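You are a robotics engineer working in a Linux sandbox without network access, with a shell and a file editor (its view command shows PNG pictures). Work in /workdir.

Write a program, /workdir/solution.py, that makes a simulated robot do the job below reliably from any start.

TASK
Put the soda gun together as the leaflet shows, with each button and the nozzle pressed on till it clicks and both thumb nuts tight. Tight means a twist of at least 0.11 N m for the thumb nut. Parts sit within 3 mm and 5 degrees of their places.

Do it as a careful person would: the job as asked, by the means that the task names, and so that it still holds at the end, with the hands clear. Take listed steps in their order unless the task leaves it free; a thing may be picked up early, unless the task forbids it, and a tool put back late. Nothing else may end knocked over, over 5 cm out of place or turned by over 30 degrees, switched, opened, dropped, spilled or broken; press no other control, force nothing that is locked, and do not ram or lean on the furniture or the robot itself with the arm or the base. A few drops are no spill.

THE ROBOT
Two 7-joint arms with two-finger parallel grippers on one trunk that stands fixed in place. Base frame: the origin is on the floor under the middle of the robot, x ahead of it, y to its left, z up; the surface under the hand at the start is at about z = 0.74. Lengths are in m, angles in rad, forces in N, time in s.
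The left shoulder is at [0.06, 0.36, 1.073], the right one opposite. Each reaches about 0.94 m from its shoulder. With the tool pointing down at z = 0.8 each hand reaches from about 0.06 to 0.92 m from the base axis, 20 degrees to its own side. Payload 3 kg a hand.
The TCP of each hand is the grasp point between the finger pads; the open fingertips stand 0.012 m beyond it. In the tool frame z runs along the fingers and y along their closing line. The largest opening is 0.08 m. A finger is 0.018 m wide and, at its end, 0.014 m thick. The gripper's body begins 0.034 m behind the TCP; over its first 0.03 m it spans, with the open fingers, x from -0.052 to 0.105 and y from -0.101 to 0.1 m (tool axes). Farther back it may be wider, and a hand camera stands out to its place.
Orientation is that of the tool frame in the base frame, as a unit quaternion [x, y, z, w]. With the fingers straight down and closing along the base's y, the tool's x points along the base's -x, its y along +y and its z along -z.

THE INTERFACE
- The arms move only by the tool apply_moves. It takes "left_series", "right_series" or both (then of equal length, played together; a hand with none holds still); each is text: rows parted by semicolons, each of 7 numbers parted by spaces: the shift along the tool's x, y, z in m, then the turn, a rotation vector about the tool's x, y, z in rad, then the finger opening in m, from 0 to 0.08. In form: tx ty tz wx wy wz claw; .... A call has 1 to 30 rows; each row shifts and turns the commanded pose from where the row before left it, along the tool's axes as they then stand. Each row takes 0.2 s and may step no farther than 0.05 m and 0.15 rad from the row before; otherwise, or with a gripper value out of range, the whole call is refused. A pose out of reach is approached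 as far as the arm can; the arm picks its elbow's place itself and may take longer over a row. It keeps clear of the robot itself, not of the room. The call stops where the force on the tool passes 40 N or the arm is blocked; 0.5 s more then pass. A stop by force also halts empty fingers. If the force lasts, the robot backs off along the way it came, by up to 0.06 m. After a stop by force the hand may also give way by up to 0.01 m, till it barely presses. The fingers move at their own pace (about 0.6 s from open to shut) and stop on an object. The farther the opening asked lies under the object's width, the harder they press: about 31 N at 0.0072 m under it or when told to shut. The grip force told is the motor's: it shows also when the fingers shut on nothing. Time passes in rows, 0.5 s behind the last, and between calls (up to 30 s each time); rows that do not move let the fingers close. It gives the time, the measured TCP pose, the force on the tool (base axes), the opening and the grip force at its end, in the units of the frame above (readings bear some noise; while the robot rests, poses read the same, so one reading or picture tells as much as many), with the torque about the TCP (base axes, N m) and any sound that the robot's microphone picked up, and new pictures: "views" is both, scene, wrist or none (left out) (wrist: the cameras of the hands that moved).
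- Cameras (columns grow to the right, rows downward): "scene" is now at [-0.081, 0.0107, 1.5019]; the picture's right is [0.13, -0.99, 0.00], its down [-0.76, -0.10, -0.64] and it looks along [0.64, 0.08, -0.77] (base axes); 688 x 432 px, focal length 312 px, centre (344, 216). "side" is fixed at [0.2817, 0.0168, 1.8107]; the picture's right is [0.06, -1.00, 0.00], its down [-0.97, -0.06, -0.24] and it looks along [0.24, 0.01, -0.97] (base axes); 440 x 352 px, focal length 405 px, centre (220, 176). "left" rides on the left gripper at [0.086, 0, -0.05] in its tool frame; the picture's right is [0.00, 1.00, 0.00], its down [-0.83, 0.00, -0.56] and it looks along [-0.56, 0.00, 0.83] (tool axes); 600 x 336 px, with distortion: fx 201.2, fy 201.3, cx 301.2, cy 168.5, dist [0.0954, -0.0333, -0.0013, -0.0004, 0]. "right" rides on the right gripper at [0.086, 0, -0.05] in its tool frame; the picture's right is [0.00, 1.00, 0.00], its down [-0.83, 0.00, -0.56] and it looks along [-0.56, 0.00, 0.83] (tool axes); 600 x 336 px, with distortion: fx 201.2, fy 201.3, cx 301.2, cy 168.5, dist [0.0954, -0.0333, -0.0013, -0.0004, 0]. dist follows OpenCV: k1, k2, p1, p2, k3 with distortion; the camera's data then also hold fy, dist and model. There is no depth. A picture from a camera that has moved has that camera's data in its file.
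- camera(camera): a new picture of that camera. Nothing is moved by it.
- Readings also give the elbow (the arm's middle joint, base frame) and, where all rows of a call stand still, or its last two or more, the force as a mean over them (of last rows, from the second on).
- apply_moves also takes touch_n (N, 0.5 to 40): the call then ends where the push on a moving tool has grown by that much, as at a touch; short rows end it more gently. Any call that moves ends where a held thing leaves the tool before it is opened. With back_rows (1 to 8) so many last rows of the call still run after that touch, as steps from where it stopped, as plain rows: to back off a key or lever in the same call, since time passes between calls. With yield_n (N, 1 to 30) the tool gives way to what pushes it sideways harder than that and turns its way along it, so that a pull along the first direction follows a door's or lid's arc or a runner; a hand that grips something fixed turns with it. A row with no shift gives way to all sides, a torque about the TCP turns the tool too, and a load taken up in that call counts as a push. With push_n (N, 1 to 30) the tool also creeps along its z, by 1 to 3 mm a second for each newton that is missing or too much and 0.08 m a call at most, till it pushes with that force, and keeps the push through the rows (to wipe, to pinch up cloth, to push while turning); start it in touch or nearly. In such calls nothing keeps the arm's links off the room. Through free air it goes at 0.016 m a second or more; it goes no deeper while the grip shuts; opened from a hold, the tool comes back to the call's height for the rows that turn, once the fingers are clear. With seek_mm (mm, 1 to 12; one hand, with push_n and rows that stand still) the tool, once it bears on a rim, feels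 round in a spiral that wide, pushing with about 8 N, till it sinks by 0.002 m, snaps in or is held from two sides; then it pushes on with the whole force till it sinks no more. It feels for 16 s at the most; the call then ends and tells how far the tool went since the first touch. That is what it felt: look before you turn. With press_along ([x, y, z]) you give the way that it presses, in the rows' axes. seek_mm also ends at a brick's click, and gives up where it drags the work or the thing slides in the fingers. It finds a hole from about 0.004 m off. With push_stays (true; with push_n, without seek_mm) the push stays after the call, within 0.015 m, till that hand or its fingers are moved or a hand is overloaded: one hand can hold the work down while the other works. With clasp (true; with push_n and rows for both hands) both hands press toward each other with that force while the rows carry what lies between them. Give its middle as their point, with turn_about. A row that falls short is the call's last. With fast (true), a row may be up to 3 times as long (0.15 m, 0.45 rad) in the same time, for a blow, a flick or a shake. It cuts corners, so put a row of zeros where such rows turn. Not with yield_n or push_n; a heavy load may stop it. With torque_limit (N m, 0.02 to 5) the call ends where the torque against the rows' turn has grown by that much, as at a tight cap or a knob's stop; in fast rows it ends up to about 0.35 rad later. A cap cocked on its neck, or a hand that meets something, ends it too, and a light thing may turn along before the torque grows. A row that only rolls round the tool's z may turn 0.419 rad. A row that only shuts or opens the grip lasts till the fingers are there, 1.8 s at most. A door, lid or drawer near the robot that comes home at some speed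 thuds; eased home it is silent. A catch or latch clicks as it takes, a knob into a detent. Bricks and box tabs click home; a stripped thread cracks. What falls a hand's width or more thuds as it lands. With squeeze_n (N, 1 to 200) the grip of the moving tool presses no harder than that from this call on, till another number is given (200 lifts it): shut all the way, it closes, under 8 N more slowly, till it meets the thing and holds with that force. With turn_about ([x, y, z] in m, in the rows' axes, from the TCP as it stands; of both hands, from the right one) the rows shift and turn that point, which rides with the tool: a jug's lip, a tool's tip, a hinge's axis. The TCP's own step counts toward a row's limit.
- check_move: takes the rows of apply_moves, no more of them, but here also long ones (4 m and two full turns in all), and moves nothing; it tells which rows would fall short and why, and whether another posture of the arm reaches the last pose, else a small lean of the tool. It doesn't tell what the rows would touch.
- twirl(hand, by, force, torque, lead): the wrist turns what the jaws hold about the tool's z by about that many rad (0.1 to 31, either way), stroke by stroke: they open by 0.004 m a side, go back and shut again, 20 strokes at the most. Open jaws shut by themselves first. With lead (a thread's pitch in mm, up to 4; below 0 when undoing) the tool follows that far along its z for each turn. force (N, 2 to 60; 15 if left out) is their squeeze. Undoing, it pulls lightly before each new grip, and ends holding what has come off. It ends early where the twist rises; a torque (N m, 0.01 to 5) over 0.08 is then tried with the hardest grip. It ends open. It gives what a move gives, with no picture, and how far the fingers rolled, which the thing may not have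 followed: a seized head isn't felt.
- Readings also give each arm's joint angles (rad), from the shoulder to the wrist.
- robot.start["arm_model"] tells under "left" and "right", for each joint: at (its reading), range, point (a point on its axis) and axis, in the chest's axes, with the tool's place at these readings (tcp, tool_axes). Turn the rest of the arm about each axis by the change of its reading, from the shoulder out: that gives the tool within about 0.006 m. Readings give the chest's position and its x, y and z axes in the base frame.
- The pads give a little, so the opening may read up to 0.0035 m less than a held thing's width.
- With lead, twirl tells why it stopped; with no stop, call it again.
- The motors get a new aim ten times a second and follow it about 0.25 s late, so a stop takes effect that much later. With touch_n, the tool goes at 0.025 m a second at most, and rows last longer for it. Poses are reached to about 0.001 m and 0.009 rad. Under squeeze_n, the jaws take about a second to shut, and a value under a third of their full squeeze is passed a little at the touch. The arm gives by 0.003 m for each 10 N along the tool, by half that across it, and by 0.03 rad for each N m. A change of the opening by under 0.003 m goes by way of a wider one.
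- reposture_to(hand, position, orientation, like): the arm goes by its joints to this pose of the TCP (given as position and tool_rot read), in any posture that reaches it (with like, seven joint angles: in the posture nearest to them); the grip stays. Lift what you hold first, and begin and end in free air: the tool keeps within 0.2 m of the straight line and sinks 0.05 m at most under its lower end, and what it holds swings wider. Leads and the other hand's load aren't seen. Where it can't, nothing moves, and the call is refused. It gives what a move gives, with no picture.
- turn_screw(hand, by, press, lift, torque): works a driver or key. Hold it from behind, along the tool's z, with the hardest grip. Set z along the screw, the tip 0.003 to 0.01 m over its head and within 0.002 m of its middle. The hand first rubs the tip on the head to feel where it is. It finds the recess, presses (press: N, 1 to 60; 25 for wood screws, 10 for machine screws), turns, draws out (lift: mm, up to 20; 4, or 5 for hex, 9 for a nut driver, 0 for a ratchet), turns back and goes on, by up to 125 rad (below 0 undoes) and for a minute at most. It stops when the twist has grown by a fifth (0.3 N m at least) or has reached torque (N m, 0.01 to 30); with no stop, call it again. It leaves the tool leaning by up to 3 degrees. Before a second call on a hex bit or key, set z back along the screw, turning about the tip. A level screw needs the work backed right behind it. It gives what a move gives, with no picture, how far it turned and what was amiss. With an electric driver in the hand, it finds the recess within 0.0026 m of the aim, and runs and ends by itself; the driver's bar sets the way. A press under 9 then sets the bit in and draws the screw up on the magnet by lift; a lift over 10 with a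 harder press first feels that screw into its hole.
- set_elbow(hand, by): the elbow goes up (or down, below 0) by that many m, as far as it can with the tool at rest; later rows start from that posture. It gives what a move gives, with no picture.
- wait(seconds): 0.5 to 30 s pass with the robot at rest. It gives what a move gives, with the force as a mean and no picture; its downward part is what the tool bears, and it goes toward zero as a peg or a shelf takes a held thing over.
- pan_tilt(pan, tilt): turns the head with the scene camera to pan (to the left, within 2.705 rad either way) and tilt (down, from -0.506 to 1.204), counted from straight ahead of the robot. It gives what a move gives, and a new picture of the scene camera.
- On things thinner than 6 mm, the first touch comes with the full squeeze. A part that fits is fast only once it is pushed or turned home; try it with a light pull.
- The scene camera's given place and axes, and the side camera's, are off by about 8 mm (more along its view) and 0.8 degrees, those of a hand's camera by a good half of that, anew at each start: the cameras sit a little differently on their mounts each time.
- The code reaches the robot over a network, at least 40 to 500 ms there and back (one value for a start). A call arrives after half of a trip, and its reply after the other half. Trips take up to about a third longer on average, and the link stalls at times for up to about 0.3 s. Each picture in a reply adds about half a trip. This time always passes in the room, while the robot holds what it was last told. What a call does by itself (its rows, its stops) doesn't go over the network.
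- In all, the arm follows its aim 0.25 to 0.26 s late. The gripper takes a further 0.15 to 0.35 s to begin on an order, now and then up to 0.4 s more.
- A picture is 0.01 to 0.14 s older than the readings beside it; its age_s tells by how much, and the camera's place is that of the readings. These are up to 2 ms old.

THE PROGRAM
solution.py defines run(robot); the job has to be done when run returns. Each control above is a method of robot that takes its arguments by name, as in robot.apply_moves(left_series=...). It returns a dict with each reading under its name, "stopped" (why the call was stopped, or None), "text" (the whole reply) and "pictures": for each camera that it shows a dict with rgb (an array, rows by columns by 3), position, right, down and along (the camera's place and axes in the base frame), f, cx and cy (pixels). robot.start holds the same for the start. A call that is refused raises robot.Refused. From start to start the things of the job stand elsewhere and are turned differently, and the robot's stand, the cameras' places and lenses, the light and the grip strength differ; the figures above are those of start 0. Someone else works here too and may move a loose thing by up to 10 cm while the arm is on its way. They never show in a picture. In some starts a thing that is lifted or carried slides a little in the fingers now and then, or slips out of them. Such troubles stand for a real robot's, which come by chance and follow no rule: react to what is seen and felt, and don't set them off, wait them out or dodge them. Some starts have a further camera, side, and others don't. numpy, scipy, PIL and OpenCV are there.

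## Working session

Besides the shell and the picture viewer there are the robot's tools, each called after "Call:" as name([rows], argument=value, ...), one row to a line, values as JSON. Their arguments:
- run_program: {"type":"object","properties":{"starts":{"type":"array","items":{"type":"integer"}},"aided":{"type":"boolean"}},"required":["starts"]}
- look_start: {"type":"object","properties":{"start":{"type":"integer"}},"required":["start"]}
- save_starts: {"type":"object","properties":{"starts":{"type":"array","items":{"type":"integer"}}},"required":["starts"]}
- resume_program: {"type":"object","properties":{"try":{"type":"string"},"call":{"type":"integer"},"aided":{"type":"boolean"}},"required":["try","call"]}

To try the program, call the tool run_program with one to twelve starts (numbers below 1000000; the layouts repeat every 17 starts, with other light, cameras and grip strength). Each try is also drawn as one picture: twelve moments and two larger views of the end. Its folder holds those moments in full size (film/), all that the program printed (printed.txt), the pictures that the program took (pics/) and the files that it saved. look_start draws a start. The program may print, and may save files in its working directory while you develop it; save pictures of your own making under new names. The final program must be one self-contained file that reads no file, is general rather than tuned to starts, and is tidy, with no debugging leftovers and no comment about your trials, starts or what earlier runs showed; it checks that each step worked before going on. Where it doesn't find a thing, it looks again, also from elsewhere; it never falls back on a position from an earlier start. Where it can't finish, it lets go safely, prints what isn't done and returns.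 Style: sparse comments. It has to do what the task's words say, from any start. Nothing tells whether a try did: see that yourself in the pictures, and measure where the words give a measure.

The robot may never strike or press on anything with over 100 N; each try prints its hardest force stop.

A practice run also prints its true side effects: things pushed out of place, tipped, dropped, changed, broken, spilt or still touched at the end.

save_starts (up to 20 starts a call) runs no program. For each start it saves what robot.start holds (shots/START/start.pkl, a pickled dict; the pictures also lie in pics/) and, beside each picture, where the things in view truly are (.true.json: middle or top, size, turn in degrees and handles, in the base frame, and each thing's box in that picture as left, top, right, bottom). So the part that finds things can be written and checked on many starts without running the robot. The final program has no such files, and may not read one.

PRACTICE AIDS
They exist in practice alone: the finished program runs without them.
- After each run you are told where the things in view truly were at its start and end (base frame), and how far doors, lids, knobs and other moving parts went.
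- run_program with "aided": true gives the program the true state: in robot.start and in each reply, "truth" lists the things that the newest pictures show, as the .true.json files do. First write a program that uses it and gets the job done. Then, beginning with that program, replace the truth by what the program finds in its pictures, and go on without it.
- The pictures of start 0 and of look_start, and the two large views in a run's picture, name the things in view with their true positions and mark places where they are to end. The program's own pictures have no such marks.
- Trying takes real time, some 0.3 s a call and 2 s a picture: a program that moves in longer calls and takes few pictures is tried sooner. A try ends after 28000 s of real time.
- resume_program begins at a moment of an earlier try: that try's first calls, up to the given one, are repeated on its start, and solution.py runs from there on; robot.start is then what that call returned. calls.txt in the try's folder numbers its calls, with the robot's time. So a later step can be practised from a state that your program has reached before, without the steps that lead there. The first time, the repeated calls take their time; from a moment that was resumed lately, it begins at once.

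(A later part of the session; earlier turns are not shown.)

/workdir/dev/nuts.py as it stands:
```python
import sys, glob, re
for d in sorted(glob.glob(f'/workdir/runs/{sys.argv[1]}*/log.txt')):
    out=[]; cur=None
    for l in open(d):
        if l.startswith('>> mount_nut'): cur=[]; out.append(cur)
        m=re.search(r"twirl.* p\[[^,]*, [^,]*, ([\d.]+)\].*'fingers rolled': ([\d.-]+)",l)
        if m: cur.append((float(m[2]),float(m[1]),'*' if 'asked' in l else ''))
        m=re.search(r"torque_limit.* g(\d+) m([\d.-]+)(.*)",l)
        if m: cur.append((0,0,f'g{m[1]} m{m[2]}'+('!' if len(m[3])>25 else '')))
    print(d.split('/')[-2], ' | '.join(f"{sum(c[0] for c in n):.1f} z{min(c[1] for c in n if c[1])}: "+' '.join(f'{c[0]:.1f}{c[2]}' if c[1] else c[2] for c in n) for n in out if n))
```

```bash
cd /workdir && cat dev/p4_arm.py dev/p5_plan.py dev/dbg.py dev/brief.sh
```

```text
# ---------------------------------------------------------------- arms

STILL = np.zeros(6)


class Link:
    """The robot and its newest reply."""

    def __init__(self, robot):
        self.robot, self.reply = robot, robot.start

    def call(self, name, **arguments):
        try:
            self.reply = getattr(self.robot, name)(**arguments)
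        except self.robot.Refused as refusal:
            raise Trouble(f"refused: {refusal}") from refusal
        return self.reply


class Arm:
    """One arm, steered from its measured pose."""

    def __init__(self, link, side):
        self.link, self.side = link, side
        self.sign = 1 if side == "left" else -1
        self.shoulder = np.array([0.06, 0.36 * self.sign, 1.073])
        self.rest = Pose(np.array([0.4, 0.39 * self.sign, 1.15]), 0.0)
        self.claw = OPEN
        self.mount = np.zeros(7)
        self.offset, self.skew = np.zeros(3), np.eye(3)

    def read(self, name):
        return np.array(self.link.reply[f"{self.side}_{name}"], float)

    @property
    def at(self):
        return self.read("position") + self.offset

    @property
    def axes(self):
        return self.skew @ Rotation.from_quat(self.read("tool_rot")).as_matrix()

    @property
    def width(self):
        return float(self.read("gripper_width"))

    @property
    def pose(self):
        axes = self.axes
        wrist_yaw = self.bearing(self.at) + self.sign * self.read("joint angles")[6]
        yaw = wrap(np.arctan2(-axes[1, 0], -axes[0, 0]), wrist_yaw)
        return Pose(self.at, yaw, -np.arcsin(axes[2, 0]), np.arctan2(-axes[2, 1], -axes[2, 2]))

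    def bearing(self, p):
        return float(np.arctan2(p[1] - self.shoulder[1], p[0] - self.shoulder[0]))

    def twist(self, pose):
        """About what the last joint reads in that pose; it goes from -3.65 to 2.08."""
        return wrap(self.sign * (pose.yaw - self.bearing(pose.p)), -np.pi / 4)

    def spare_reach(self, pose):
        fingers = pose.axes[:, 2]
        flange = pose.p - 0.207 * fingers - self.shoulder
        along = flange @ fingers
        return 0.719 - np.hypot(along, np.linalg.norm(flange - along * fingers) - 0.088)

    def within_reach(self, pose, spare=0.02):
        """The pose, drawn toward the shoulder as far as needed."""
        return pose.shifted(heading(self.bearing(pose.p)) * min(self.spare_reach(pose) - spare, 0))

    def strain(self, pose):
        """How awkward the pose is: 1 at a limit of the reach or of the wrist, or by the other arm's rest."""
        spare, twist = self.spare_reach(pose), self.twist(pose)
        twist += 1.5 * pose.pitch * np.sin(twist)
        outward = pose.axes[:, 2] @ heading(self.bearing(pose.p))
        return (np.interp(spare, (0.002, 0.007, 0.02, 0.06, 0.42, 0.48), (1, 0.3, 0.05, 0, 0, 1))
                + np.interp(twist, (-3.3, -2.6, -0.3, 1.5, 1.9), (1, 0.05, 0, 0.04, 1))
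                + np.interp(outward + 1.4 * spare, (0.62, 0.9), (0, 1))
                + np.interp(gap(pose.p, self.rest.p * [1, -1, 1]), (0.27, 0.35, 0.6), (1, 0.15, 0)))

    def way(self, start, goal, step):
        """Poses along a straight line, turning the way that the last joint allows."""
        angles = np.array(start[1:])
        turn = np.array([self.bearing(goal.p) + self.sign * self.twist(goal), goal.pitch, goal.roll]) - angles
        count = int(np.linalg.norm(goal.p - start.p) / step + abs(turn).sum() / 0.14) + 1
        spare = min(self.spare_reach(start), self.spare_reach(goal), 0.02) - 0.001
        return [self.within_reach(Pose(start.p + share * (goal.p - start.p), *angles + share * turn), spare)
                for share in np.arange(1, count + 1) / count]

    def play(self, rows, **options):
        series = "; ".join(" ".join(f"{v:.5f}" for v in (*row, self.claw)) for row in rows)
        return self.link.call("apply_moves", **{f"{self.side}_series": series}, **options)

    def rows_to(self, goal, step):
        at, axes, rows = self.at, self.axes, []
        for pose in self.way(self.pose, goal, step):
            rows.append([*axes.T @ (pose.p - at), *Rotation.from_matrix(axes.T @ pose.axes).as_rotvec()])
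            at, axes = pose.p, pose.axes
        return rows + [STILL]

    def move(self, goal, **options):
        """Goes in a straight line and comes to rest."""
        rows = self.rows_to(goal, 0.025 if self.claw == SHUT else 0.04)
        for first in range(0, len(rows), 30):
            self.play(rows[first:first + 30], **options)
            self.check_stop()

    def check_stop(self):
        if self.link.reply["stopped"]:
            raise Trouble(f"the {self.side} arm was stopped: {self.link.reply['stopped']}")

    def miss(self, goal):
        turn = Rotation.from_matrix(self.axes.T @ goal.axes).magnitude()
        return max(np.linalg.norm(goal.p - self.at), 0.06 * turn)

    def go(self, goal, within=0.006, **options):
        """Moves, and corrects what is left."""
        for _ in range(8 if within < 0.002 else 3):
            if self.miss(goal) < within:
                return
            self.move(goal, **options)
        if self.miss(goal) > within + 0.002:
            raise Trouble(f"the {self.side} arm does not reach {goal.p.round(3)}")

    def straighten(self, goal=None):
        """Goes by the joints to the goal, or stays, with the elbow over the line from shoulder to wrist."""
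        like = self.read("joint angles")
        dip = UP * 0.07 * like[2] ** 2
        pose = (goal or self.pose).shifted(dip)
        if dip[2] > 0.004:
            self.move(self.pose.shifted(dip))
        like[[0, 2, 4, 6]] = -self.sign * self.bearing(pose.p), 0, 0, self.twist(pose)
        turn = Rotation.from_matrix(self.skew.T @ pose.axes).as_quat()
        try:
            self.link.call("reposture_to", hand=self.side, position=(pose.p - self.offset).tolist(),
                           orientation=turn.tolist(), like=like.tolist())
        except Trouble:
            self.link.call("set_elbow", hand=self.side, by=0.3)
        else:
            self.check_stop()

    def set_claw(self, opening, **options):
        self.claw = opening
        self.play([STILL] * 3, **options)

    def feel_to(self, goal, force):
        """Goes on till the goal or a touch; tells whether it touched."""
        rows = self.rows_to(goal, 0.01)
        return bool(self.play(rows, touch_n=force)["stopped"])

    def tug(self, way, length):
        """Pulls lightly; tells whether what is held stays fast."""
        fast = self.feel_to(self.pose.shifted(way * length), 5) or -self.read("force") @ way > 4
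        self.ease(way)
        return fast

    def push(self, rows, way, force, **options):
        return self.play(rows, push_n=force, press_along=(self.axes.T @ way).round(4).tolist(), **options)

    def press(self, way, force, seek):
        """Feels for the fit, pushes home and eases off again; tells whether something clicked."""
        reply = self.push([STILL] * 3, way, force, seek_mm=seek)
        clicked = "snap" in str(reply.get("heard"))
        self.ease(way)
        return clicked

    def ease(self, way):
        give = 0.00015 * (1 + (way @ self.axes[:, 2]) ** 2)
        for _ in range(5):
            push = -self.read("force") @ way
            if push > 2.5:
                self.play([[*self.axes.T @ way * (1 - push) * give, 0, 0, 0], STILL, STILL])

    def look(self):
        picture = self.play([STILL], views="wrist")["pictures"].get(self.side)
        if picture is None:
            picture = self.link.robot.camera(camera=self.side)["pictures"][self.side]
        view = View(picture, self.width, self.mount)
        # A picture tells the pose more finely than the readings do.
        self.offset = view.tool_at - self.read("position")
        self.skew = view.tool_axes @ Rotation.from_quat(self.read("tool_rot")).as_matrix().T
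        return view


# ---------------------------------------------------------------- choosing grips

# How a part is held: the TCP's place ahead of and over the part's foot, the hand's lean, its yaws against
# the part's when taking and when putting, and how far it pitches in between.
Hold = namedtuple("Hold", "cost ahead height pitch roll takes puts turn", defaults=(0.0,))
Plan = namedtuple("Plan", "cost arm hold take put target")

NUTS = ["front nut", "rear nut"]
ORDER = [*SEATS, "plate", *NUTS, "nozzle"]
# The width read on a part, and the opening on the way to it.
GRIPS = {"button": (0.0145, 0.032), "nut": (0.021, 0.038), "plate": (0.0577, OPEN), "nozzle": (0.0304, 0.056)}
PITCHES = (0, 0.1, -0.1, 0.2, -0.2, 0.3, -0.3, 0.4, -0.4, 0.5, -0.5, -0.6, -0.7, -0.85)
LEAN_ON_TABLE = np.array([-0.85, 0.5])
ALL_ROUND = np.radians(np.arange(0, 360, 10))
ASLANT = np.radians(np.arange(45, 360, 90))
ENDWISE = (0, np.pi)


def seat_of(gun, name):
    """The part as it stands when it is home."""
    if name == "nozzle":
        return Thing(NOZZLE, gun.point(95, 0, 31.5), gun.yaw)
    if name == "plate":
        return Thing(PLATE, gun.point(0, 0, 66), gun.yaw)
    if name in SEATS:
        return Thing(BUTTON, gun.point(*SEATS[name], 67.5), gun.yaw)
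    return Thing(NUT, gun.point(*STUDS[NUTS.index(name)], 75), gun.yaw)


def holds_to_seat(kind):
    """The holds in which a part that lies the right way can go straight to its seat."""
    if kind == "nozzle":
        return [Hold(0, 0.003, 0.0225, pitch, 0, [np.pi], [np.pi]) for pitch in (0.42, 0.36)]
    if kind == "plate":
        return [Hold(abs(pitch) + 3 * abs(ahead), ahead, 0.015 + 0.009 * abs(pitch), pitch, 0, ENDWISE, ENDWISE)
                for pitch in PITCHES[:7] for ahead in (0, 0.02, -0.02, 0.04, -0.04)]
    # Over the gun a button is held aslant, between its neighbours.
    height, pitches, puts = (0.0165, PITCHES[:12], ASLANT) if kind == "button" else (0.0225, [0], ALL_ROUND)
    return [Hold(abs(pitch) + 15 * higher, 0, height + higher + 0.004 * abs(pitch), pitch, 0, ALL_ROUND, puts)
            for pitch in pitches for higher in (0, 0.003)]


def tips_below(pitch):
    return FINGERTIP * np.cos(pitch) + 0.009 * abs(np.sin(pitch))


def height_when_tipped(shape, pitch):
    return max(shape.grip + PAD_MIDDLE * np.cos(pitch), tips_below(pitch) + 0.002)


def holds_to_shift(kind, shape):
    """The holds in which a part can be carried off as it lies. A long part is best taken along its length."""
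    if kind == "plate":
        return holds_to_seat(kind)
    sides = [(0, ALL_ROUND, ALL_ROUND)]
    if not is_round(shape):
        askew = np.radians([-30, -15, 15, 30, 150, 165, 195, 210]) if kind == "nozzle" else ALL_ROUND
        sides = [(0, [0], [0]), (0, [np.pi], [np.pi]), (0.2, askew, ALL_ROUND)]
    holds = []
    for pitch, roll, ahead, higher in product(PITCHES, (0, 0.2, -0.2), (0, 0.004, -0.004), (0, 0.003, 0.005)):
        upright = {"button": 0.0165, "nut": 0.0195, "nozzle": 0.0225}[kind] + 0.004 * abs(pitch)
        height = (height_when_tipped(shape, pitch) if shape.tilt else upright) + higher + 0.016 * abs(roll)
        cost = 0.4 * abs(pitch) + abs(roll) + 25 * abs(ahead) + 15 * higher
        holds += [Hold(cost + extra, ahead, height, pitch, roll, takes, puts) for extra, takes, puts in sides]
    return holds


def holds_to_right(shape):
    """The holds that turn a fallen part toward its right way, as far as the hand can pitch."""
    low, high = LEAN_ON_TABLE * min(shape.tilt / np.ptp(LEAN_ON_TABLE), 1)
    end = 0.045 * (shape is FLIPPED_PLATE)
    return [Hold(0, end * np.sign(turn), height_when_tipped(shape, pitch), pitch, 0,
                 ALL_ROUND if is_round(shape) else ENDWISE if end else [yaw], ALL_ROUND, turn)
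            for pitch, yaw, turn in ((low, 0, high - low), (high, np.pi, low - high))]


def holds_to_drag(shape):
    """The shut fingertips on top of a part."""
    top = np.vstack(shape.solids)[:, 2].max()
    return [Hold(0.3 * abs(pitch), 0, top + tips_below(pitch), pitch, 0, [yaw], [yaw])
            for pitch in PITCHES for yaw in ALL_ROUND]


def hand_on(thing, hold, yaw, turn=0.0):
    foot = thing.p + heading(yaw) * hold.ahead
    if thing.propped:
        along, across, _ = thing.axes[:, 2] @ spin(yaw)
        foot[2] = max(foot[2] - along * hold.ahead - abs(across) * GRIPS["plate"][0] / 2, TABLE)
    pose = Pose(foot + UP * hold.height, yaw, hold.pitch + turn, hold.roll)
    return pose.shifted(-PAD_MIDDLE * pose.axes[:, 2] * [1, 1, 0])


def points_near(heights, p, radius=0.28):
    """Points on the tops and sides of what stands around p and is higher than it."""
    distances = np.linalg.norm(GRID[..., :2] - p[:2], axis=2)
    cells = (distances < np.where(heights > 0.03, radius, radius / 2)) & (heights > max(p[2] - TABLE + 0.001, 0))
    feet = cv2.erode(heights, np.ones((3, 3), np.uint8))
    steep = cells & (heights - feet > 0.004) & (distances < 0.16)
    cells[1::2] = cells[:, 1::2] = False
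    points = [GRID[cells] + UP * heights[cells, None]]
    for depth in np.arange(0, 0.09, 0.005):
        steep &= heights - depth > feet
        points.append(GRID[steep] + UP * (heights[steep, None] - depth))
    return np.vstack(points) + UP * TABLE


def hand_boxes(opening):
    """The hand as boxes that run on backward: x from and to, half the width, and z of the front."""
    return [(-0.009, 0.009, opening / 2 + 0.014, FINGERTIP), (-0.011, 0.011, opening / 2 + 0.026, -0.01),
            (-0.021, 0.021, 0.103, -0.034), (-0.053, 0, 0.017, -0.044), (0.072, 0.108, 0.017, -0.047),
            (0, 0.08, 0.007, -0.06), (-0.046, 0.046, 0.095, -0.1)]


def clearance(points, pose, opening):
    """The hand's distance from the points, and its body's from the table."""
    axes = pose.axes
    x, y, z = axes.T @ (points - pose.p).T
    least = 0.05
    for back, front, wide, lead in hand_boxes(opening):
        outside = np.array([np.maximum(back - x, x - front), abs(y) - wide, z - lead]).clip(0)
        least = np.sqrt((outside ** 2).sum(0).min(initial=least ** 2))
        if lead < -0.02:
            lowest = min(axes[2] @ (end, side, lead) for end in (back, front) for side in (wide, -wide))
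            least = min(least, max(pose.p[2] + lowest - TABLE, 0))
    return least


def best_pose(arm, poses, points, opening, limit=1.0):
    """The cost of the easiest of the poses, and that pose; a cost of 1 and None if all pass the limit."""
    best = (1.0, None)
    for cost, pose in sorted(((arm.strain(pose), pose) for pose in poses), key=lambda pair: pair[0]):
        if cost < limit:
            cost += np.interp(clearance(points, pose, opening), (0.0005, 0.003, 0.008, 0.025), (1, 0.35, 0.08, 0))
            if cost < limit:
                best, limit = (cost, pose), cost
    return best


def choose_plan(arms, holds, opening, part, around, target, beyond, limit=1.0):
    """The best way for one arm to bring the part to the target; None if all cost more than the limit."""
    best = None
    for hold, arm in product(sorted(holds, key=lambda hold: hold.cost), arms):
        takes = (hand_on(part, hold, part.yaw + yaw) for yaw in hold.takes)
        puts = (hand_on(target, hold, target.yaw + yaw, hold.turn) for yaw in hold.puts)
        cost, poses = hold.cost, []
        for choices, points in ((takes, around), (puts, beyond)):
            if cost < limit:
                more, pose = best_pose(arm, choices, points, opening, limit - cost)
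                cost, poses = cost + more, poses + [pose]
        if cost < limit:
            best, limit = Plan(cost, arm, hold, *poses, target), cost
    return best


# ======== development only
import pickle, time, traceback
_LOG = open('log.txt', 'w'); _VIEWS = []; _T = {}
def _log(*a): print(*a, file=_LOG, flush=True)
def _r(v, k=1000): return (np.asarray(v, float) * k).round(1).tolist()
_call = Link.call
def _logged(self, name, **a):
    r = _call(self, name, **a)
    self.n = getattr(self, 'n', 0) + 1
    side = a.get('hand') or ('left' if 'left_series' in a else 'right')
    ex = {k: v for k, v in a.items() if 'series' not in k and k not in ('hand', 'position', 'orientation', 'like', 'press_along')}
    ser = a.get(side + '_series', '')
    more = {k: r[k] for k in r if k in ('heard', 'fingers rolled', 'strokes') or 'first touch' in k}
    _log(f"#{self.n} t{r['time']:.0f} {side[0]} {name[:5]} {ser.count(';') + 1} {ex or ''} p{_r(np.array(r[side + '_position']) - UP * TABLE)} F{_r(r[side + '_force'], 1)} w{r[side + '_gripper_width'] * 1000:.1f} g{r[side + '_gripper_force']:.0f} m{r[side + '_moment'][2]} j{r[side + '_joint angles'][2]:.1f} e{r[side + '_elbow'][1]:.2f} {more or ''} {(r['stopped'] or '').split('; the commanded')[0][-70:]}")
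    if 'truth' in r and r.get('pictures'):
        for t in r['truth']:
            if any(k in t['name'] for k in ('button', 'nut', 'nozzle')):
                key = (t['name'], *np.round(t['centre'], 3), t['tilt'] + (t['yaw'] * 3 if 'nut' in t['name'] else 0))
                if not any(k[0] == key[0] and np.abs(np.subtract(k[1:4], key[1:4])).max() < .0015 and abs(k[4] - key[4]) < 2 for k in _T):
                    _T[key] = 1; _log('   truth', t['name'], t['centre'], 'tilt', t['tilt'], 'yaw', t['yaw'])
    return r
Link.call = _logged
_look = Arm.look
def _looked(self):
    v = _look(self)
    _VIEWS.append(dict(n=self.link.n, side=self.side, pic=self.link.reply['pictures'][self.side], width=self.width, truth=self.link.reply.get('truth')))
    return v
Arm.look = _looked
def _wrap(cls, name, show=lambda self, a, r: ''):
    f = getattr(cls, name)
    def g(self, *a):
        _log('>>', name, *[x for x in a if isinstance(x, str)])
        try:
            r = f(self, *a)
        except Trouble as e:
            _log('!!', name, e); raise
        s = show(self, a, r)
        if s: _log('<<', name, s)
        return r
    setattr(cls, name, g)
_pl = lambda p: p and f"cost {p.cost:.2f} {p.arm.side} {tuple(round(float(x), 4) for x in (*p.hold[1:5], p.hold.turn))} take {_r(p.take.p - UP * TABLE)} {p.take.yaw:.2f} put {_r(p.put.p - UP * TABLE)} {p.put.yaw:.2f}"
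_th = lambda t: f"{_r(t.p - UP * TABLE)} yaw {np.degrees(wrap(t.yaw)):.0f} tilt {np.degrees(t.shape.tilt) + 1000 * t.propped:.0f}"
_wrap(Job, 'learn', lambda s, a, r: f"gun {_r(s.gun.p)} {np.degrees(s.gun.yaw):.2f} mounts {[_r(x.mount) for x in s.arms]}" + str({n: _r(p.p[:2]) for n, p in s.loose.items()}))
_wrap(Job, 'plan_for', lambda s, a, r: f"{a[0]} {_pl(r[0])} direct {r[1]}")
_wrap(Job, 'sight', lambda s, a, r: f"{r} {_th(s.loose[a[0]]) if r else ''}")
_wrap(Job, 'search', lambda s, a, r: _th(s.loose[a[0]]))
_wrap(Job, 'approach', lambda s, a, r: f'{a[0]} {r}')
for _n in dir(Job):
    if _n.startswith('mount_') or _n in ('grasp', 'set_down'): _wrap(Job, _n)
_fit = fit
def fit(views, thing, *a, **k):
    p0, y0 = thing.p.copy(), thing.yaw
    r = _fit(views, thing, *a, **k)
    if k and k.get('lifted') and len(views) == 1: _log('   fit', a[0], f'{r:.2f}', _r(thing.p - p0), f'{np.degrees(thing.yaw - y0):.2f}')
    return r
_init = Job.__init__
def _inited(self, robot):
    _init(self, robot); _T2.append(self)
_T2 = []
Job.__init__ = _inited
_run = run
def run(robot):
    try:
        _run(robot)
    finally:
        j = _T2[0]
        pickle.dump(dict(views=_VIEWS, gun=j.gun and (j.gun.p, j.gun.yaw), mounts={a.side: a.mount for a in j.arms}, clutter=j.clutter.astype(np.float16)), open('views.pkl', 'wb'))
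        if j.gun: print('gun', _r(j.gun.p[:2]), round(np.degrees(j.gun.yaw), 2), 'cpu', round(time.process_time()))
#!/bin/sh
# troubles and relays of runs
for d in /workdir/runs/$1*; do echo "== $d $(tail -n 1 $d/calls.txt)"; grep -n -E '^!!|direct False|sight False|approach .* False|>> search' $d/log.txt | cut -c1-${2:-170} | head -${3:-14}; done
```

Call:
run_program(starts=[97,98,99,100,101,102,103,104,105,106,107,108])

```text
start 97: the program ran to its end; ended at 875 s after 295 calls; force stops 0; side effects: none; picture: runs/032_start97/film.png
truly, at the start (base frame, m): button plate middle [0.475, -0.258, 0.744], turned 167.0 degrees; red button middle [0.586, -0.114, 0.748], turned -85.0 degrees; green button middle [0.585, -0.268, 0.748], turned 24.0 degrees; blue button middle [0.597, -0.157, 0.748], turned -100.0 degrees; yellow button middle [0.526, 0.135, 0.748], turned 134.0 degrees; white button middle [0.79, 0.063, 0.748], turned -151.0 degrees; orange button middle [0.582, 0.145, 0.748], turned -137.0 degrees; thumb nut middle [0.801, -0.107, 0.75], turned -53.0 degrees; thumb nut middle [0.671, -0.365, 0.75], turned 173.0 degrees; nozzle middle [0.583, 0.034, 0.765], turned -162.0 degrees; nozzle rest middle [0.587, 0.026, 0.747], turned -64.0 degrees; yellow dasher middle [0.573, 0.393, 0.776], turned 90.0 degrees
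truly, at the end (base frame, m): button plate middle [0.683, -0.08, 0.81], turned -90.0 degrees; red button middle [0.696, -0.054, 0.816], turned -15.0 degrees; green button middle [0.696, -0.08, 0.816], turned 57.0 degrees; blue button middle [0.696, -0.106, 0.816], turned -75.0 degrees; yellow button middle [0.67, -0.054, 0.816], turned 124.0 degrees; white button middle [0.67, -0.08, 0.816], turned 169.0 degrees; orange button middle [0.67, -0.106, 0.816], turned -145.0 degrees; thumb nut middle [0.683, -0.025, 0.825], turned -166.0 degrees; thumb nut middle [0.683, -0.135, 0.825], turned 142.0 degrees; nozzle middle [0.683, 0.015, 0.787], turned -154.0 degrees; yellow dasher middle [0.573, 0.393, 0.776], turned 90.0 degrees; red dasher middle [0.573, 0.451, 0.776], turned 90.0 degrees; purple dasher middle [0.573, 0.509, 0.776], turned 90.0 degrees; drying block middle [0.573, 0.48, 0.75], turned -90.0 degrees
The soda gun is assembled.
gun [683.6, -80.4] 89.98 cpu 23

start 98: the program ran to its end; ended at 1224 s after 472 calls; force stops 0; side effects: none; picture: runs/032_start98/film.png
truly, at the start (base frame, m): button plate middle [0.515, -0.248, 0.744], turned -59.0 degrees; red button middle [0.41, 0.044, 0.748], turned -38.0 degrees; green button middle [0.506, 0.045, 0.748], turned 91.0 degrees; blue button middle [0.484, -0.068, 0.748], turned 30.0 degrees; yellow button middle [0.807, -0.035, 0.748], turned -18.0 degrees; white button middle [0.745, 0.052, 0.748], turned 123.0 degrees; orange button middle [0.799, -0.174, 0.748], turned 100.0 degrees; thumb nut middle [0.689, -0.078, 0.75], turned 139.0 degrees; thumb nut middle [0.658, 0.033, 0.75], turned 40.0 degrees; nozzle middle [0.765, 0.124, 0.765], turned -167.0 degrees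; yellow dasher middle [0.623, 0.343, 0.776], turned 90.0 degrees; nozzle rest middle [0.768, 0.115, 0.747], turned -69.0 degrees; red dasher middle [0.623, 0.401, 0.776], turned 90.0 degrees; dust cap middle [0.708, 0.355, 0.75], turned 90.0 degrees; drying block middle [0.623, 0.43, 0.75], turned -90.0 degrees; dust cap middle [0.768, 0.355, 0.75], turned 90.0 degrees
truly, at the end (base frame, m): button plate middle [0.734, -0.13, 0.81], turned -90.0 degrees; red button middle [0.746, -0.104, 0.816], turned -63.0 degrees; green button middle [0.746, -0.13, 0.816], turned 74.0 degrees; blue button middle [0.746, -0.156, 0.816], turned 24.0 degrees; yellow button middle [0.72, -0.104, 0.816], turned -148.0 degrees; white button middle [0.72, -0.13, 0.816], turned 120.0 degrees; orange button middle [0.72, -0.156, 0.816], turned 123.0 degrees; thumb nut middle [0.733, -0.185, 0.825], turned 162.0 degrees; thumb nut middle [0.733, -0.075, 0.825], turned -15.0 degrees; nozzle middle [0.733, -0.035, 0.787], turned -2.0 degrees; red dasher middle [0.623, 0.401, 0.776], turned 90.0 degrees; yellow dasher middle [0.623, 0.343, 0.776], turned 90.0 degrees; purple dasher middle [0.623, 0.459, 0.776], turned 90.0 degrees
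rear nut: the right arm was stopped: stopped in row 12 (right hand): the held thing left the tool; the commanded pose is now the measured one
The soda gun is assembled.
gun [732.7, -130.4] 89.99 cpu 45

start 99: the program ran to its end; ended at 923 s after 314 calls; force stops 0; side effects: none; picture: runs/032_start99/film.png
truly, at the start (base frame, m): button plate middle [0.606, -0.288, 0.744], turned -63.0 degrees; red button middle [0.515, 0.113, 0.748], turned 118.0 degrees; green button middle [0.427, 0.372, 0.748], turned -78.0 degrees; blue button middle [0.545, -0.069, 0.748], turned 140.0 degrees; yellow button middle [0.598, 0.082, 0.748], turned -116.0 degrees; white button middle [0.581, -0.015, 0.748], turned -92.0 degrees; orange button middle [0.635, 0.187, 0.748], turned 169.0 degrees; thumb nut middle [0.464, 0.068, 0.75], turned -47.0 degrees; thumb nut middle [0.607, -0.071, 0.75], turned -123.0 degrees; nozzle middle [0.692, 0.289, 0.765], turned -161.0 degrees; yellow dasher middle [0.573, 0.493, 0.776], turned 90.0 degrees; nozzle rest middle [0.696, 0.281, 0.747], turned -63.0 degrees; red dasher middle [0.573, 0.551, 0.776], turned 90.0 degrees; dust cap middle [0.658, 0.505, 0.75], turned 90.0 degrees; drying block middle [0.573, 0.58, 0.75], turned -90.0 degrees; dust cap middle [0.718, 0.505, 0.75], turned 90.0 degrees
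truly, at the end (base frame, m): button plate middle [0.683, 0.02, 0.81], turned 90.0 degrees; red button middle [0.696, 0.046, 0.816], turned 164.0 degrees; green button middle [0.696, 0.02, 0.816], turned -110.0 degrees; blue button middle [0.696, -0.006, 0.816], turned 146.0 degrees; yellow button middle [0.67, 0.046, 0.816], turned -114.0 degrees; white button middle [0.67, 0.02, 0.816], turned -122.0 degrees; orange button middle [0.67, -0.006, 0.816], turned -164.0 degrees; thumb nut middle [0.683, 0.075, 0.825], turned -84.0 degrees; thumb nut middle [0.683, -0.035, 0.825], turned -119.0 degrees; nozzle middle [0.683, 0.115, 0.787], turned 36.0 degrees; yellow dasher middle [0.573, 0.493, 0.776], turned 90.0 degrees
The soda gun is assembled.
gun [683.1, 19.5] 89.98 cpu 20

start 100: the program ran to its end; ended at 1068 s after 377 calls; force stops 0; side effects: none; picture: runs/032_start100/film.png
truly, at the start (base frame, m): button plate middle [0.511, -0.339, 0.744], turned -77.0 degrees; red button middle [0.497, 0.05, 0.748], turned 83.0 degrees; green button middle [0.572, -0.099, 0.748], turned 62.0 degrees; blue button middle [0.723, 0.092, 0.748], turned -64.0 degrees; yellow button middle [0.604, -0.195, 0.748], turned -115.0 degrees; white button middle [0.527, 0.2, 0.748], turned -90.0 degrees; orange button middle [0.757, 0.248, 0.748], turned -2.0 degrees; thumb nut middle [0.659, -0.311, 0.75], turned 165.0 degrees; thumb nut middle [0.512, -0.191, 0.75], turned -162.0 degrees; nozzle middle [0.584, 0.187, 0.765], turned -173.0 degrees; nozzle rest middle [0.586, 0.178, 0.747], turned -75.0 degrees; yellow dasher middle [0.573, 0.393, 0.776], turned 90.0 degrees; dust cap middle [0.658, 0.405, 0.75], turned 90.0 degrees; dust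 cap middle [0.718, 0.405, 0.75], turned 90.0 degrees; red dasher middle [0.573, 0.451, 0.776], turned 90.0 degrees; dust cap middle [0.658, 0.465, 0.75], turned 90.0 degrees
truly, at the end (base frame, m): button plate middle [0.682, -0.08, 0.81], turned -90.0 degrees; red button middle [0.696, -0.054, 0.816], turned 74.0 degrees; green button middle [0.696, -0.08, 0.816], turned 77.0 degrees; blue button middle [0.696, -0.106, 0.816], turned -55.0 degrees; yellow button middle [0.67, -0.054, 0.816], turned -67.0 degrees; white button middle [0.67, -0.08, 0.816], turned -111.0 degrees; orange button middle [0.67, -0.106, 0.816], turned -24.0 degrees; thumb nut middle [0.683, -0.135, 0.825], turned 132.0 degrees; thumb nut middle [0.683, -0.025, 0.825], turned 159.0 degrees; nozzle middle [0.683, 0.015, 0.787], turned -5.0 degrees; yellow dasher middle [0.573, 0.393, 0.776], turned 90.0 degrees; red dasher middle [0.573, 0.451, 0.776], turned 90.0 degrees; purple dasher middle [0.573, 0.509, 0.776], turned 90.0 degrees; drying block middle [0.573, 0.48, 0.75], turned -90.0 degrees
yellow: the right arm was stopped: stopped in row 13 (right hand): the held thing left the tool; the commanded pose is now the measured one
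The soda gun is assembled.
gun [683.2, -80.3] 89.99 cpu 23

start 101: the program ran to its end; ended at 963 s after 349 calls; force stops 0; side effects: none; picture: runs/032_start101/film.png
truly, at the start (base frame, m): button plate middle [0.486, -0.066, 0.744], turned 14.0 degrees; red button middle [0.787, 0.247, 0.748], turned -57.0 degrees; green button middle [0.62, -0.17, 0.748], turned -179.0 degrees; blue button middle [0.751, 0.053, 0.748], turned 62.0 degrees; yellow button middle [0.475, 0.048, 0.748], turned -96.0 degrees; white button middle [0.7, 0.275, 0.748], turned 102.0 degrees; orange button middle [0.77, -0.007, 0.748], turned -177.0 degrees; thumb nut middle [0.574, -0.166, 0.75], turned -44.0 degrees; thumb nut middle [0.614, 0.011, 0.75], turned 36.0 degrees; nozzle middle [0.657, 0.15, 0.765], turned -177.0 degrees; nozzle rest middle [0.658, 0.141, 0.747], turned -80.0 degrees; yellow dasher middle [0.573, 0.393, 0.776], turned 90.0 degrees; dust cap middle [0.658, 0.405, 0.75], turned 90.0 degrees; dust cap middle [0.718, 0.405, 0.75], turned 90.0 degrees; red dasher middle [0.573, 0.451, 0.776], turned 90.0 degrees; dust cap middle [0.658, 0.465, 0.75], turned 90.0 degrees
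truly, at the end (base frame, m): button plate middle [0.683, -0.081, 0.81], turned 90.0 degrees; red button middle [0.696, -0.054, 0.816], turned -79.0 degrees; green button middle [0.696, -0.08, 0.816], turned -130.0 degrees; blue button middle [0.696, -0.106, 0.816], turned 110.0 degrees; yellow button middle [0.67, -0.054, 0.816], turned -87.0 degrees; white button middle [0.67, -0.08, 0.816], turned 56.0 degrees; orange button middle [0.67, -0.106, 0.816], turned 61.0 degrees; thumb nut middle [0.683, -0.135, 0.825], turned -60.0 degrees; thumb nut middle [0.683, -0.025, 0.825], turned 29.0 degrees; nozzle middle [0.683, 0.015, 0.787], turned -9.0 degrees; yellow dasher middle [0.573, 0.393, 0.776], turned 90.0 degrees; red dasher middle [0.573, 0.451, 0.776], turned 90.0 degrees; purple dasher middle [0.573, 0.509, 0.776], turned 90.0 degrees; drying block middle [0.573, 0.48, 0.75], turned -90.0 degrees
The soda gun is assembled.
gun [682.3, -80.3] 89.93 cpu 21

start 102: the program ran to its end; ended at 1073 s after 373 calls; force stops 0; side effects: none; picture: runs/032_start102/film.png
truly, at the start (base frame, m): button plate middle [0.462, -0.129, 0.744], turned 44.0 degrees; red button middle [0.605, 0.223, 0.748], turned -165.0 degrees; green button middle [0.584, 0.318, 0.748], turned -169.0 degrees; blue button middle [0.399, 0.192, 0.748], turned -44.0 degrees; yellow button middle [0.61, 0.161, 0.748], turned 143.0 degrees; white button middle [0.568, -0.019, 0.748], turned -17.0 degrees; orange button middle [0.761, 0.128, 0.748], turned 58.0 degrees; thumb nut middle [0.504, 0.139, 0.75], turned 176.0 degrees; thumb nut middle [0.598, -0.077, 0.75], turned 75.0 degrees; nozzle middle [0.682, 0.234, 0.765], turned -167.0 degrees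; yellow dasher middle [0.573, 0.493, 0.776], turned 90.0 degrees; nozzle rest middle [0.686, 0.226, 0.747], turned -69.0 degrees; dust cap middle [0.658, 0.505, 0.75], turned 90.0 degrees; red dasher middle [0.573, 0.551, 0.776], turned 90.0 degrees; dust cap middle [0.718, 0.505, 0.75], turned 90.0 degrees; dust cap middle [0.658, 0.565, 0.75], turned 90.0 degrees
truly, at the end (base frame, m): button plate middle [0.683, 0.02, 0.81], turned 89.0 degrees; red button middle [0.696, 0.046, 0.816], turned -175.0 degrees; green button middle [0.696, 0.02, 0.816], turned 167.0 degrees; blue button middle [0.696, -0.006, 0.816], turned -43.0 degrees; yellow button middle [0.67, 0.046, 0.816], turned 102.0 degrees; white button middle [0.67, 0.02, 0.816], turned -34.0 degrees; orange button middle [0.67, -0.006, 0.816], turned 21.0 degrees; thumb nut middle [0.683, 0.075, 0.825], turned 145.0 degrees; thumb nut middle [0.683, -0.035, 0.825], turned 66.0 degrees; nozzle middle [0.683, 0.115, 0.787], turned -169.0 degrees; yellow dasher middle [0.573, 0.493, 0.776], turned 90.0 degrees
The soda gun is assembled.
gun [683.5, 20.1] 90.04 cpu 22

start 103: the program ran to its end; ended at 1165 s after 418 calls; force stops 0; side effects: none; picture: runs/032_start103/film.png
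truly, at the start (base frame, m): button plate middle [0.523, -0.072, 0.744], turned -104.0 degrees; red button middle [0.812, 0.089, 0.748], turned -119.0 degrees; green button middle [0.773, -0.012, 0.748], turned 149.0 degrees; blue button middle [0.743, 0.054, 0.748], turned -155.0 degrees; yellow button middle [0.642, -0.214, 0.748], turned 104.0 degrees; white button middle [0.627, 0.223, 0.748], turned -12.0 degrees; orange button middle [0.834, 0.174, 0.748], turned -106.0 degrees; thumb nut middle [0.699, -0.001, 0.75], turned 116.0 degrees; thumb nut middle [0.629, -0.16, 0.75], turned 161.0 degrees; nozzle middle [0.715, 0.156, 0.765], turned -168.0 degrees; yellow dasher middle [0.623, 0.343, 0.776], turned 90.0 degrees; nozzle rest middle [0.718, 0.148, 0.747], turned -70.0 degrees; red dasher middle [0.623, 0.401, 0.776], turned 90.0 degrees
truly, at the end (base frame, m): button plate middle [0.734, -0.13, 0.81], turned -90.0 degrees; red button middle [0.746, -0.104, 0.816], turned -169.0 degrees; green button middle [0.746, -0.13, 0.816], turned -179.0 degrees; blue button middle [0.746, -0.156, 0.816], turned -157.0 degrees; yellow button middle [0.72, -0.104, 0.816], turned 165.0 degrees; white button middle [0.72, -0.13, 0.816], turned -28.0 degrees; orange button middle [0.72, -0.156, 0.816], turned -133.0 degrees; thumb nut middle [0.733, -0.075, 0.825], turned 61.0 degrees; thumb nut middle [0.733, -0.185, 0.825], turned 125.0 degrees; nozzle middle [0.733, -0.035, 0.787], turned -37.0 degrees; red dasher middle [0.623, 0.401, 0.776], turned 90.0 degrees
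green: the left arm was stopped: stopped in row 6 (left hand): the held thing left the tool; the commanded pose is now the measured one
The soda gun is assembled.
gun [732.5, -130.7] 90.0 cpu 27

start 104: the program ran to its end; ended at 1520 s after 584 calls; force stops 0; side effects: none; picture: runs/032_start104/film.png
truly, at the start (base frame, m): button plate middle [0.696, -0.252, 0.744], turned -37.0 degrees; red button middle [0.491, 0.177, 0.748], turned 142.0 degrees; green button middle [0.77, 0.117, 0.748], turned 55.0 degrees; blue button middle [0.555, 0.14, 0.748], turned -62.0 degrees; yellow button middle [0.583, 0.256, 0.748], turned 28.0 degrees; white button middle [0.586, 0.363, 0.748], turned -154.0 degrees; orange button middle [0.528, -0.001, 0.748], turned -70.0 degrees; thumb nut middle [0.614, 0.036, 0.75], turned -108.0 degrees; thumb nut middle [0.691, 0.159, 0.75], turned -23.0 degrees; nozzle middle [0.723, 0.255, 0.765], turned -177.0 degrees; nozzle rest middle [0.724, 0.246, 0.747], turned -79.0 degrees; yellow dasher middle [0.623, 0.493, 0.776], turned 90.0 degrees; red dasher middle [0.623, 0.551, 0.776], turned 90.0 degrees; dust cap middle [0.708, 0.505, 0.75], turned 90.0 degrees
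truly, at the end (base frame, m): button plate middle [0.734, 0.021, 0.81], turned 90.0 degrees; red button middle [0.746, 0.046, 0.816], turned 143.0 degrees; green button middle [0.746, 0.02, 0.816], turned -151.0 degrees; blue button middle [0.746, -0.006, 0.816], turned -65.0 degrees; yellow button middle [0.72, 0.046, 0.816], turned 11.0 degrees; white button middle [0.72, 0.02, 0.816], turned -150.0 degrees; orange button middle [0.72, -0.006, 0.816], turned -74.0 degrees; thumb nut middle [0.733, -0.035, 0.825], turned -113.0 degrees; thumb nut middle [0.733, 0.075, 0.825], turned -71.0 degrees; nozzle middle [0.733, 0.115, 0.787], turned 163.0 degrees
green: the left arm was stopped: stopped in row 1 (left hand): the held thing left the tool; the commanded pose is now the measured one
green: the left arm was stopped: stopped (left hand): the held thing left the tool; the commanded pose is now the measured one
green: the left arm was stopped: stopped in row 1 (left hand): the held thing left the tool; the commanded pose is now the measured one
plate: the right arm was stopped: stopped in row 13 (right hand): the held thing left the tool; the commanded pose is now the measured one
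plate: the right arm was stopped: stopped in row 2 (right hand): the held thing left the tool; the commanded pose is now the measured one
The soda gun is assembled.
gun [732.7, 20.0] 89.9 cpu 50

start 105: the program ran to its end; ended at 930 s after 305 calls; force stops 0; side effects: none; picture: runs/032_start105/film.png
truly, at the start (base frame, m): button plate middle [0.577, -0.021, 0.744], turned -23.0 degrees; red button middle [0.847, 0.22, 0.748], turned 34.0 degrees; green button middle [0.576, 0.141, 0.748], turned -96.0 degrees; blue button middle [0.692, 0.071, 0.748], turned 176.0 degrees; yellow button middle [0.669, 0.286, 0.748], turned -98.0 degrees; white button middle [0.853, 0.344, 0.748], turned -116.0 degrees; orange button middle [0.733, 0.154, 0.748], turned -53.0 degrees; thumb nut middle [0.683, 0.155, 0.75], turned -160.0 degrees; thumb nut middle [0.615, -0.303, 0.75], turned 64.0 degrees; nozzle middle [0.761, 0.242, 0.765], turned -164.0 degrees; nozzle rest middle [0.765, 0.234, 0.747], turned -67.0 degrees; yellow dasher middle [0.673, 0.493, 0.776], turned 90.0 degrees
truly, at the end (base frame, m): button plate middle [0.784, 0.021, 0.81], turned -90.0 degrees; red button middle [0.796, 0.046, 0.816], turned 8.0 degrees; green button middle [0.796, 0.02, 0.816], turned -103.0 degrees; blue button middle [0.796, -0.006, 0.816], turned 168.0 degrees; yellow button middle [0.77, 0.046, 0.816], turned -122.0 degrees; white button middle [0.77, 0.02, 0.816], turned -144.0 degrees; orange button middle [0.77, -0.006, 0.816], turned -86.0 degrees; thumb nut middle [0.783, 0.075, 0.825], turned 142.0 degrees; thumb nut middle [0.783, -0.035, 0.825], turned 49.0 degrees; nozzle middle [0.783, 0.115, 0.787], turned -31.0 degrees
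The soda gun is assembled.
gun [782.7, 21.1] 90.01 cpu 21

start 106: the program ran to its end; ended at 1000 s after 374 calls; force stops 0; side effects: none; picture: runs/032_start106/film.png
truly, at the start (base frame, m): button plate middle [0.515, -0.12, 0.744], turned -29.0 degrees; red button middle [0.761, 0.051, 0.748], turned -114.0 degrees; green button middle [0.599, 0.057, 0.748], turned -120.0 degrees; blue button middle [0.561, 0.115, 0.748], turned -44.0 degrees; yellow button middle [0.756, 0.288, 0.748], turned 141.0 degrees; white button middle [0.505, 0.126, 0.748], turned 86.0 degrees; orange button middle [0.625, -0.025, 0.748], turned 1.0 degrees; thumb nut middle [0.625, -0.15, 0.75], turned -94.0 degrees; thumb nut middle [0.66, -0.111, 0.75], turned -1.0 degrees; nozzle middle [0.776, 0.211, 0.765], turned 176.0 degrees; yellow dasher middle [0.623, 0.393, 0.776], turned 90.0 degrees; nozzle rest middle [0.776, 0.202, 0.747], turned -86.0 degrees; red dasher middle [0.623, 0.451, 0.776], turned 90.0 degrees; dust cap middle [0.708, 0.405, 0.75], turned 90.0 degrees; leaflet middle [0.972, -0.186, 0.873], turned -87.0 degrees
truly, at the end (base frame, m): button plate middle [0.733, -0.081, 0.81], turned 90.0 degrees; red button middle [0.746, -0.054, 0.816], turned -90.0 degrees; green button middle [0.746, -0.08, 0.816], turned -151.0 degrees; blue button middle [0.746, -0.106, 0.816], turned -16.0 degrees; yellow button middle [0.72, -0.054, 0.816], turned 136.0 degrees; white button middle [0.72, -0.08, 0.816], turned 79.0 degrees; orange button middle [0.72, -0.106, 0.816], turned 48.0 degrees; thumb nut middle [0.733, -0.135, 0.825], turned -104.0 degrees; thumb nut middle [0.733, -0.025, 0.825], turned 1.0 degrees; nozzle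 middle [0.733, 0.015, 0.787], turned -12.0 degrees; yellow dasher middle [0.623, 0.393, 0.776], turned 90.0 degrees; red dasher middle [0.623, 0.451, 0.776], turned 90.0 degrees
The soda gun is assembled.
gun [733.3, -79.5] 90.02 cpu 23

start 107: the program ran to its end; ended at 1004 s after 320 calls; force stops 0; side effects: none; picture: runs/032_start107/film.png
truly, at the start (base frame, m): button plate middle [0.44, -0.093, 0.744], turned 71.0 degrees; red button middle [0.566, 0.122, 0.748], turned -32.0 degrees; green button middle [0.509, 0.256, 0.748], turned -45.0 degrees; blue button middle [0.615, 0.167, 0.748], turned 178.0 degrees; yellow button middle [0.635, 0.272, 0.748], turned -157.0 degrees; white button middle [0.752, 0.137, 0.748], turned 8.0 degrees; orange button middle [0.598, -0.019, 0.748], turned -114.0 degrees; thumb nut middle [0.815, 0.185, 0.75], turned 139.0 degrees; thumb nut middle [0.724, -0.21, 0.75], turned 109.0 degrees; nozzle middle [0.768, 0.3, 0.765], turned 168.0 degrees; yellow dasher middle [0.573, 0.493, 0.776], turned 90.0 degrees; nozzle rest middle [0.767, 0.291, 0.747], turned -94.0 degrees; red dasher middle [0.573, 0.551, 0.776], turned 90.0 degrees; dust cap middle [0.658, 0.505, 0.75], turned 90.0 degrees
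truly, at the end (base frame, m): button plate middle [0.683, 0.02, 0.81], turned 90.0 degrees; red button middle [0.696, 0.046, 0.816], turned -74.0 degrees; green button middle [0.696, 0.02, 0.816], turned -60.0 degrees; blue button middle [0.696, -0.006, 0.816], turned 172.0 degrees; yellow button middle [0.67, 0.046, 0.816], turned -170.0 degrees; white button middle [0.67, 0.02, 0.816], turned 57.0 degrees; orange button middle [0.67, -0.006, 0.816], turned -75.0 degrees; thumb nut middle [0.683, 0.075, 0.825], turned 100.0 degrees; thumb nut middle [0.683, -0.035, 0.825], turned 135.0 degrees; nozzle middle [0.683, 0.115, 0.787], turned -10.0 degrees; yellow dasher middle [0.573, 0.493, 0.776], turned 90.0 degrees
The soda gun is assembled.
gun [683.6, 19.3] 89.97 cpu 21

start 108: the program ran to its end; ended at 1031 s after 340 calls; force stops 0; side effects: none; picture: runs/032_start108/film.png
truly, at the start (base frame, m): button plate middle [0.453, -0.31, 0.744], turned -70.0 degrees; red button middle [0.357, 0.183, 0.748], turned -78.0 degrees; green button middle [0.708, 0.17, 0.748], turned -11.0 degrees; blue button middle [0.448, 0.105, 0.748], turned -133.0 degrees; yellow button middle [0.534, 0.097, 0.748], turned -24.0 degrees; white button middle [0.503, 0.197, 0.748], turned 42.0 degrees; orange button middle [0.721, 0.005, 0.748], turned -81.0 degrees; thumb nut middle [0.42, -0.186, 0.75], turned -70.0 degrees; thumb nut middle [0.349, 0.006, 0.75], turned -18.0 degrees; nozzle middle [0.639, 0.111, 0.765], turned 141.0 degrees; nozzle rest middle [0.635, 0.103, 0.747], turned -121.0 degrees; yellow dasher middle [0.523, 0.443, 0.776], turned 90.0 degrees; dust cap middle [0.608, 0.455, 0.75], turned 90.0 degrees; leaflet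 middle [0.88, -0.01, 0.873], turned -91.0 degrees
truly, at the end (base frame, m): button plate middle [0.633, -0.03, 0.81], turned -90.0 degrees; red button middle [0.646, -0.004, 0.816], turned -90.0 degrees; green button middle [0.646, -0.03, 0.816], turned -45.0 degrees; blue button middle [0.646, -0.056, 0.816], turned -125.0 degrees; yellow button middle [0.62, -0.004, 0.816], turned -20.0 degrees; white button middle [0.62, -0.03, 0.816], turned 35.0 degrees; orange button middle [0.62, -0.056, 0.816], turned 15.0 degrees; thumb nut middle [0.633, -0.085, 0.825], turned -105.0 degrees; thumb nut middle [0.633, 0.025, 0.825], turned -48.0 degrees; nozzle middle [0.633, 0.065, 0.787], turned -13.0 degrees; yellow dasher middle [0.523, 0.443, 0.776], turned 90.0 degrees; red dasher middle [0.523, 0.501, 0.776], turned 90.0 degrees; purple dasher middle [0.523, 0.559, 0.776], turned 90.0 degrees; drying block middle [0.523, 0.53, 0.75], turned -90.0 degrees
The soda gun is assembled.
gun [632.2, -29.7] 89.97 cpu 20
```

```bash
cd /workdir && mkdir -p dev/old/v32 && cp dev/p*.py dev/old/v32/ && python3 dev/nuts.py 032; for d in runs/032*; do echo $d $(grep -c snap $d/log.txt); done; sh dev/brief.sh 032 150 12
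```

```text
032_start100 39.7 z98.0: 13.0 13.0 12.6* 1.1* 0.0* g33 m0.14 | 38.0 z97.7: 13.0 13.0 11.9* 0.0* g34 m0.21
032_start101 39.5 z99.7: 13.0 13.0 12.9 0.3* 0.3* g32 m0.14 | 37.6 z97.1: 13.0 13.0 11.6* 0.0* g32 m0.1
032_start102 37.3 z99.1: 13.0 13.0 11.2* 0.0* g32 m0.15 | 38.0 z96.7: 13.0 13.0 12.0* 0.0* g32 m0.11
032_start103 37.8 z97.6: 13.0 13.0 11.8* 0.1* g24 m0.14 | 38.1 z98.1: 13.0 13.0 11.9* 0.2* g23 m0.13
032_start104 38.3 z98.8: 13.0 13.0 12.3* 0.0* g32 m0.06 | 37.9 z97.9: 13.0 13.0 11.9* 0.0* g32 m0.08
032_start105 38.2 z99.3: 13.0 13.0 11.8* 0.4* g40 m0.14 | 38.5 z97.4: 13.0 13.0 12.1* 0.4* g40 m0.22
032_start106 38.2 z97.6: 13.0 13.0 11.9* 0.3* g29 m0.17 | 37.9 z97.1: 13.0 13.0 11.9* 0.0* g29 m0.22
032_start107 37.5 z99.7: 13.0 13.0 11.4* 0.0* g36 m0.23 | 38.4 z101.3: 13.0 13.0 12.0* 0.4* g36 m0.2
032_start108 38.1 z98.5: 13.0 13.0 12.1* 0.0* g43 m0.3 | 38.1 z97.2: 13.0 13.0 12.1* 0.0* g43 m0.05
032_start97 38.1 z97.9: 13.0 13.0 12.1* 0.0* g25 m0.02 | 37.6 z97.3: 13.0 13.0 11.6* 0.0* g26 m0.15
032_start98 38.0 z98.0: 13.0 13.0 12.0* 0.0* g24 m0.02 | 37.6 z97.9: 13.0 13.0 11.6* 0.0* g24 m0.1
032_start99 38.1 z99.1: 13.0 13.0 12.1* 0.0* g44 m0.32 | 38.2 z97.1: 13.0 13.0 12.2* 0.0* g45 m0.19
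runs/032_start100 7
runs/032_start101 7
runs/032_start102 7
runs/032_start103 7
runs/032_start104 7
runs/032_start105 7
runs/032_start106 7
runs/032_start107 7
runs/032_start108 7
runs/032_start97 7
runs/032_start98 7
runs/032_start99 7
== /workdir/runs/032_start100 377 1068.0 s apply_moves
181:!! mount_button the right arm was stopped: stopped in row 13 (right hand): the held thing left the tool; the commanded pose is now the measured on
183:>> search yellow
== /workdir/runs/032_start101 349 962.5 s apply_moves
== /workdir/runs/032_start102 373 1073.1 s apply_moves
202:<< approach white False
== /workdir/runs/032_start103 418 1165.4 s reposture_to
87:<< plan_for green cost 0.32 left (0.0, 0.0177, 0.3, 0.0, 0.0) take [772.4, -11.7, 17.7] 4.85 put [579.3, 107.3, 17.7] 5.24 direct False
112:!! set_down the left arm was stopped: stopped in row 6 (left hand): the held thing left the tool; the commanded pose is now the measured one
114:>> search green
242:<< plan_for white cost 0.05 left (0.0, 0.0165, 0.0, 0.0, 0.0) take [626.2, 222.9, 16.5] 5.60 put [580.0, 106.0, 16.5] 5.58 direct False
314:<< plan_for orange cost 0.13 left (0.0, 0.0169, 0.1, 0.0, 0.0) take [832.2, 171.9, 16.9] 5.79 put [579.6, 106.3, 16.9] 5.58 direct False
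== /workdir/runs/032_start104 584 1519.6 s reposture_to
111:!! mount_button the left arm was stopped: stopped in row 1 (left hand): the held thing left the tool; the commanded pose is now the measured one
113:>> search green
162:!! mount_button the left arm was stopped: stopped (left hand): the held thing left the tool; the commanded pose is now the measured one
164:>> search green
210:!! mount_button the left arm was stopped: stopped in row 1 (left hand): the held thing left the tool; the commanded pose is now the measured one
212:>> search green
236:<< plan_for green None direct False
442:!! mount_plate the right arm was stopped: stopped in row 13 (right hand): the held thing left the tool; the commanded pose is now the measured one
444:>> search plate
467:<< plan_for plate cost 0.50 right (-0.045, 0.0168, 0.5, 0.0, -1.35) take [626.3, -232.0, 16.8] 1.79 put [510.6, -35.8, 16.8] 2.09 direct False
494:!! set_down the right arm was stopped: stopped in row 2 (right hand): the held thing left the tool; the commanded pose is now the measured one
496:>> search plate
== /workdir/runs/032_start105 305 930.2 s apply_moves
== /workdir/runs/032_start106 374 1000.2 s apply_moves
124:<< plan_for blue cost 0.04 left (0.0, 0.0165, 0.0, 0.0, 0.0) take [561.1, 115.8, 16.5] 5.54 put [598.0, 224.0, 16.5] 5.76 direct False
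325:<< plan_for front nut cost 0.39 right (0.0, 0.0237, 0.3, 0.0, 0.0) take [658.7, -110.8, 23.7] 0.10 put [565.1, -1.1, 23.7] 7.16 direct False
== /workdir/runs/032_start107 320 1003.4 s apply_moves
== /workdir/runs/032_start108 340 1030.5 s reposture_to
== /workdir/runs/032_start97 295 874.6 s apply_moves
== /workdir/runs/032_start98 472 1223.7 s apply_moves
114:<< approach green False
125:<< plan_for green cost 0.16 left (0.0, 0.0165, 0.0, 0.0, 0.0) take [471.0, 81.3, 16.5] 5.45 put [528.0, 52.0, 16.5] 5.41 direct False
304:<< plan_for orange cost 0.81 right (0.0, 0.0247, 0.0, -0.2, 0.0) take [799.1, -175.3, 24.7] 0.27 put [534.8, -0.6, 24.7] 7.16 direct False
459:<< plan_for rear nut cost 0.77 right (-0.004, 0.0261, 0.4, 0.0, 0.0) take [682.9, -76.7, 26.1] 6.05 put [594.0, -1.6, 26.1] 7.50 direct False
484:!! set_down the right arm was stopped: stopped in row 12 (right hand): the held thing left the tool; the commanded pose is now the measured one
486:>> search rear nut
== /workdir/runs/032_start99 314 922.5 s apply_moves
```

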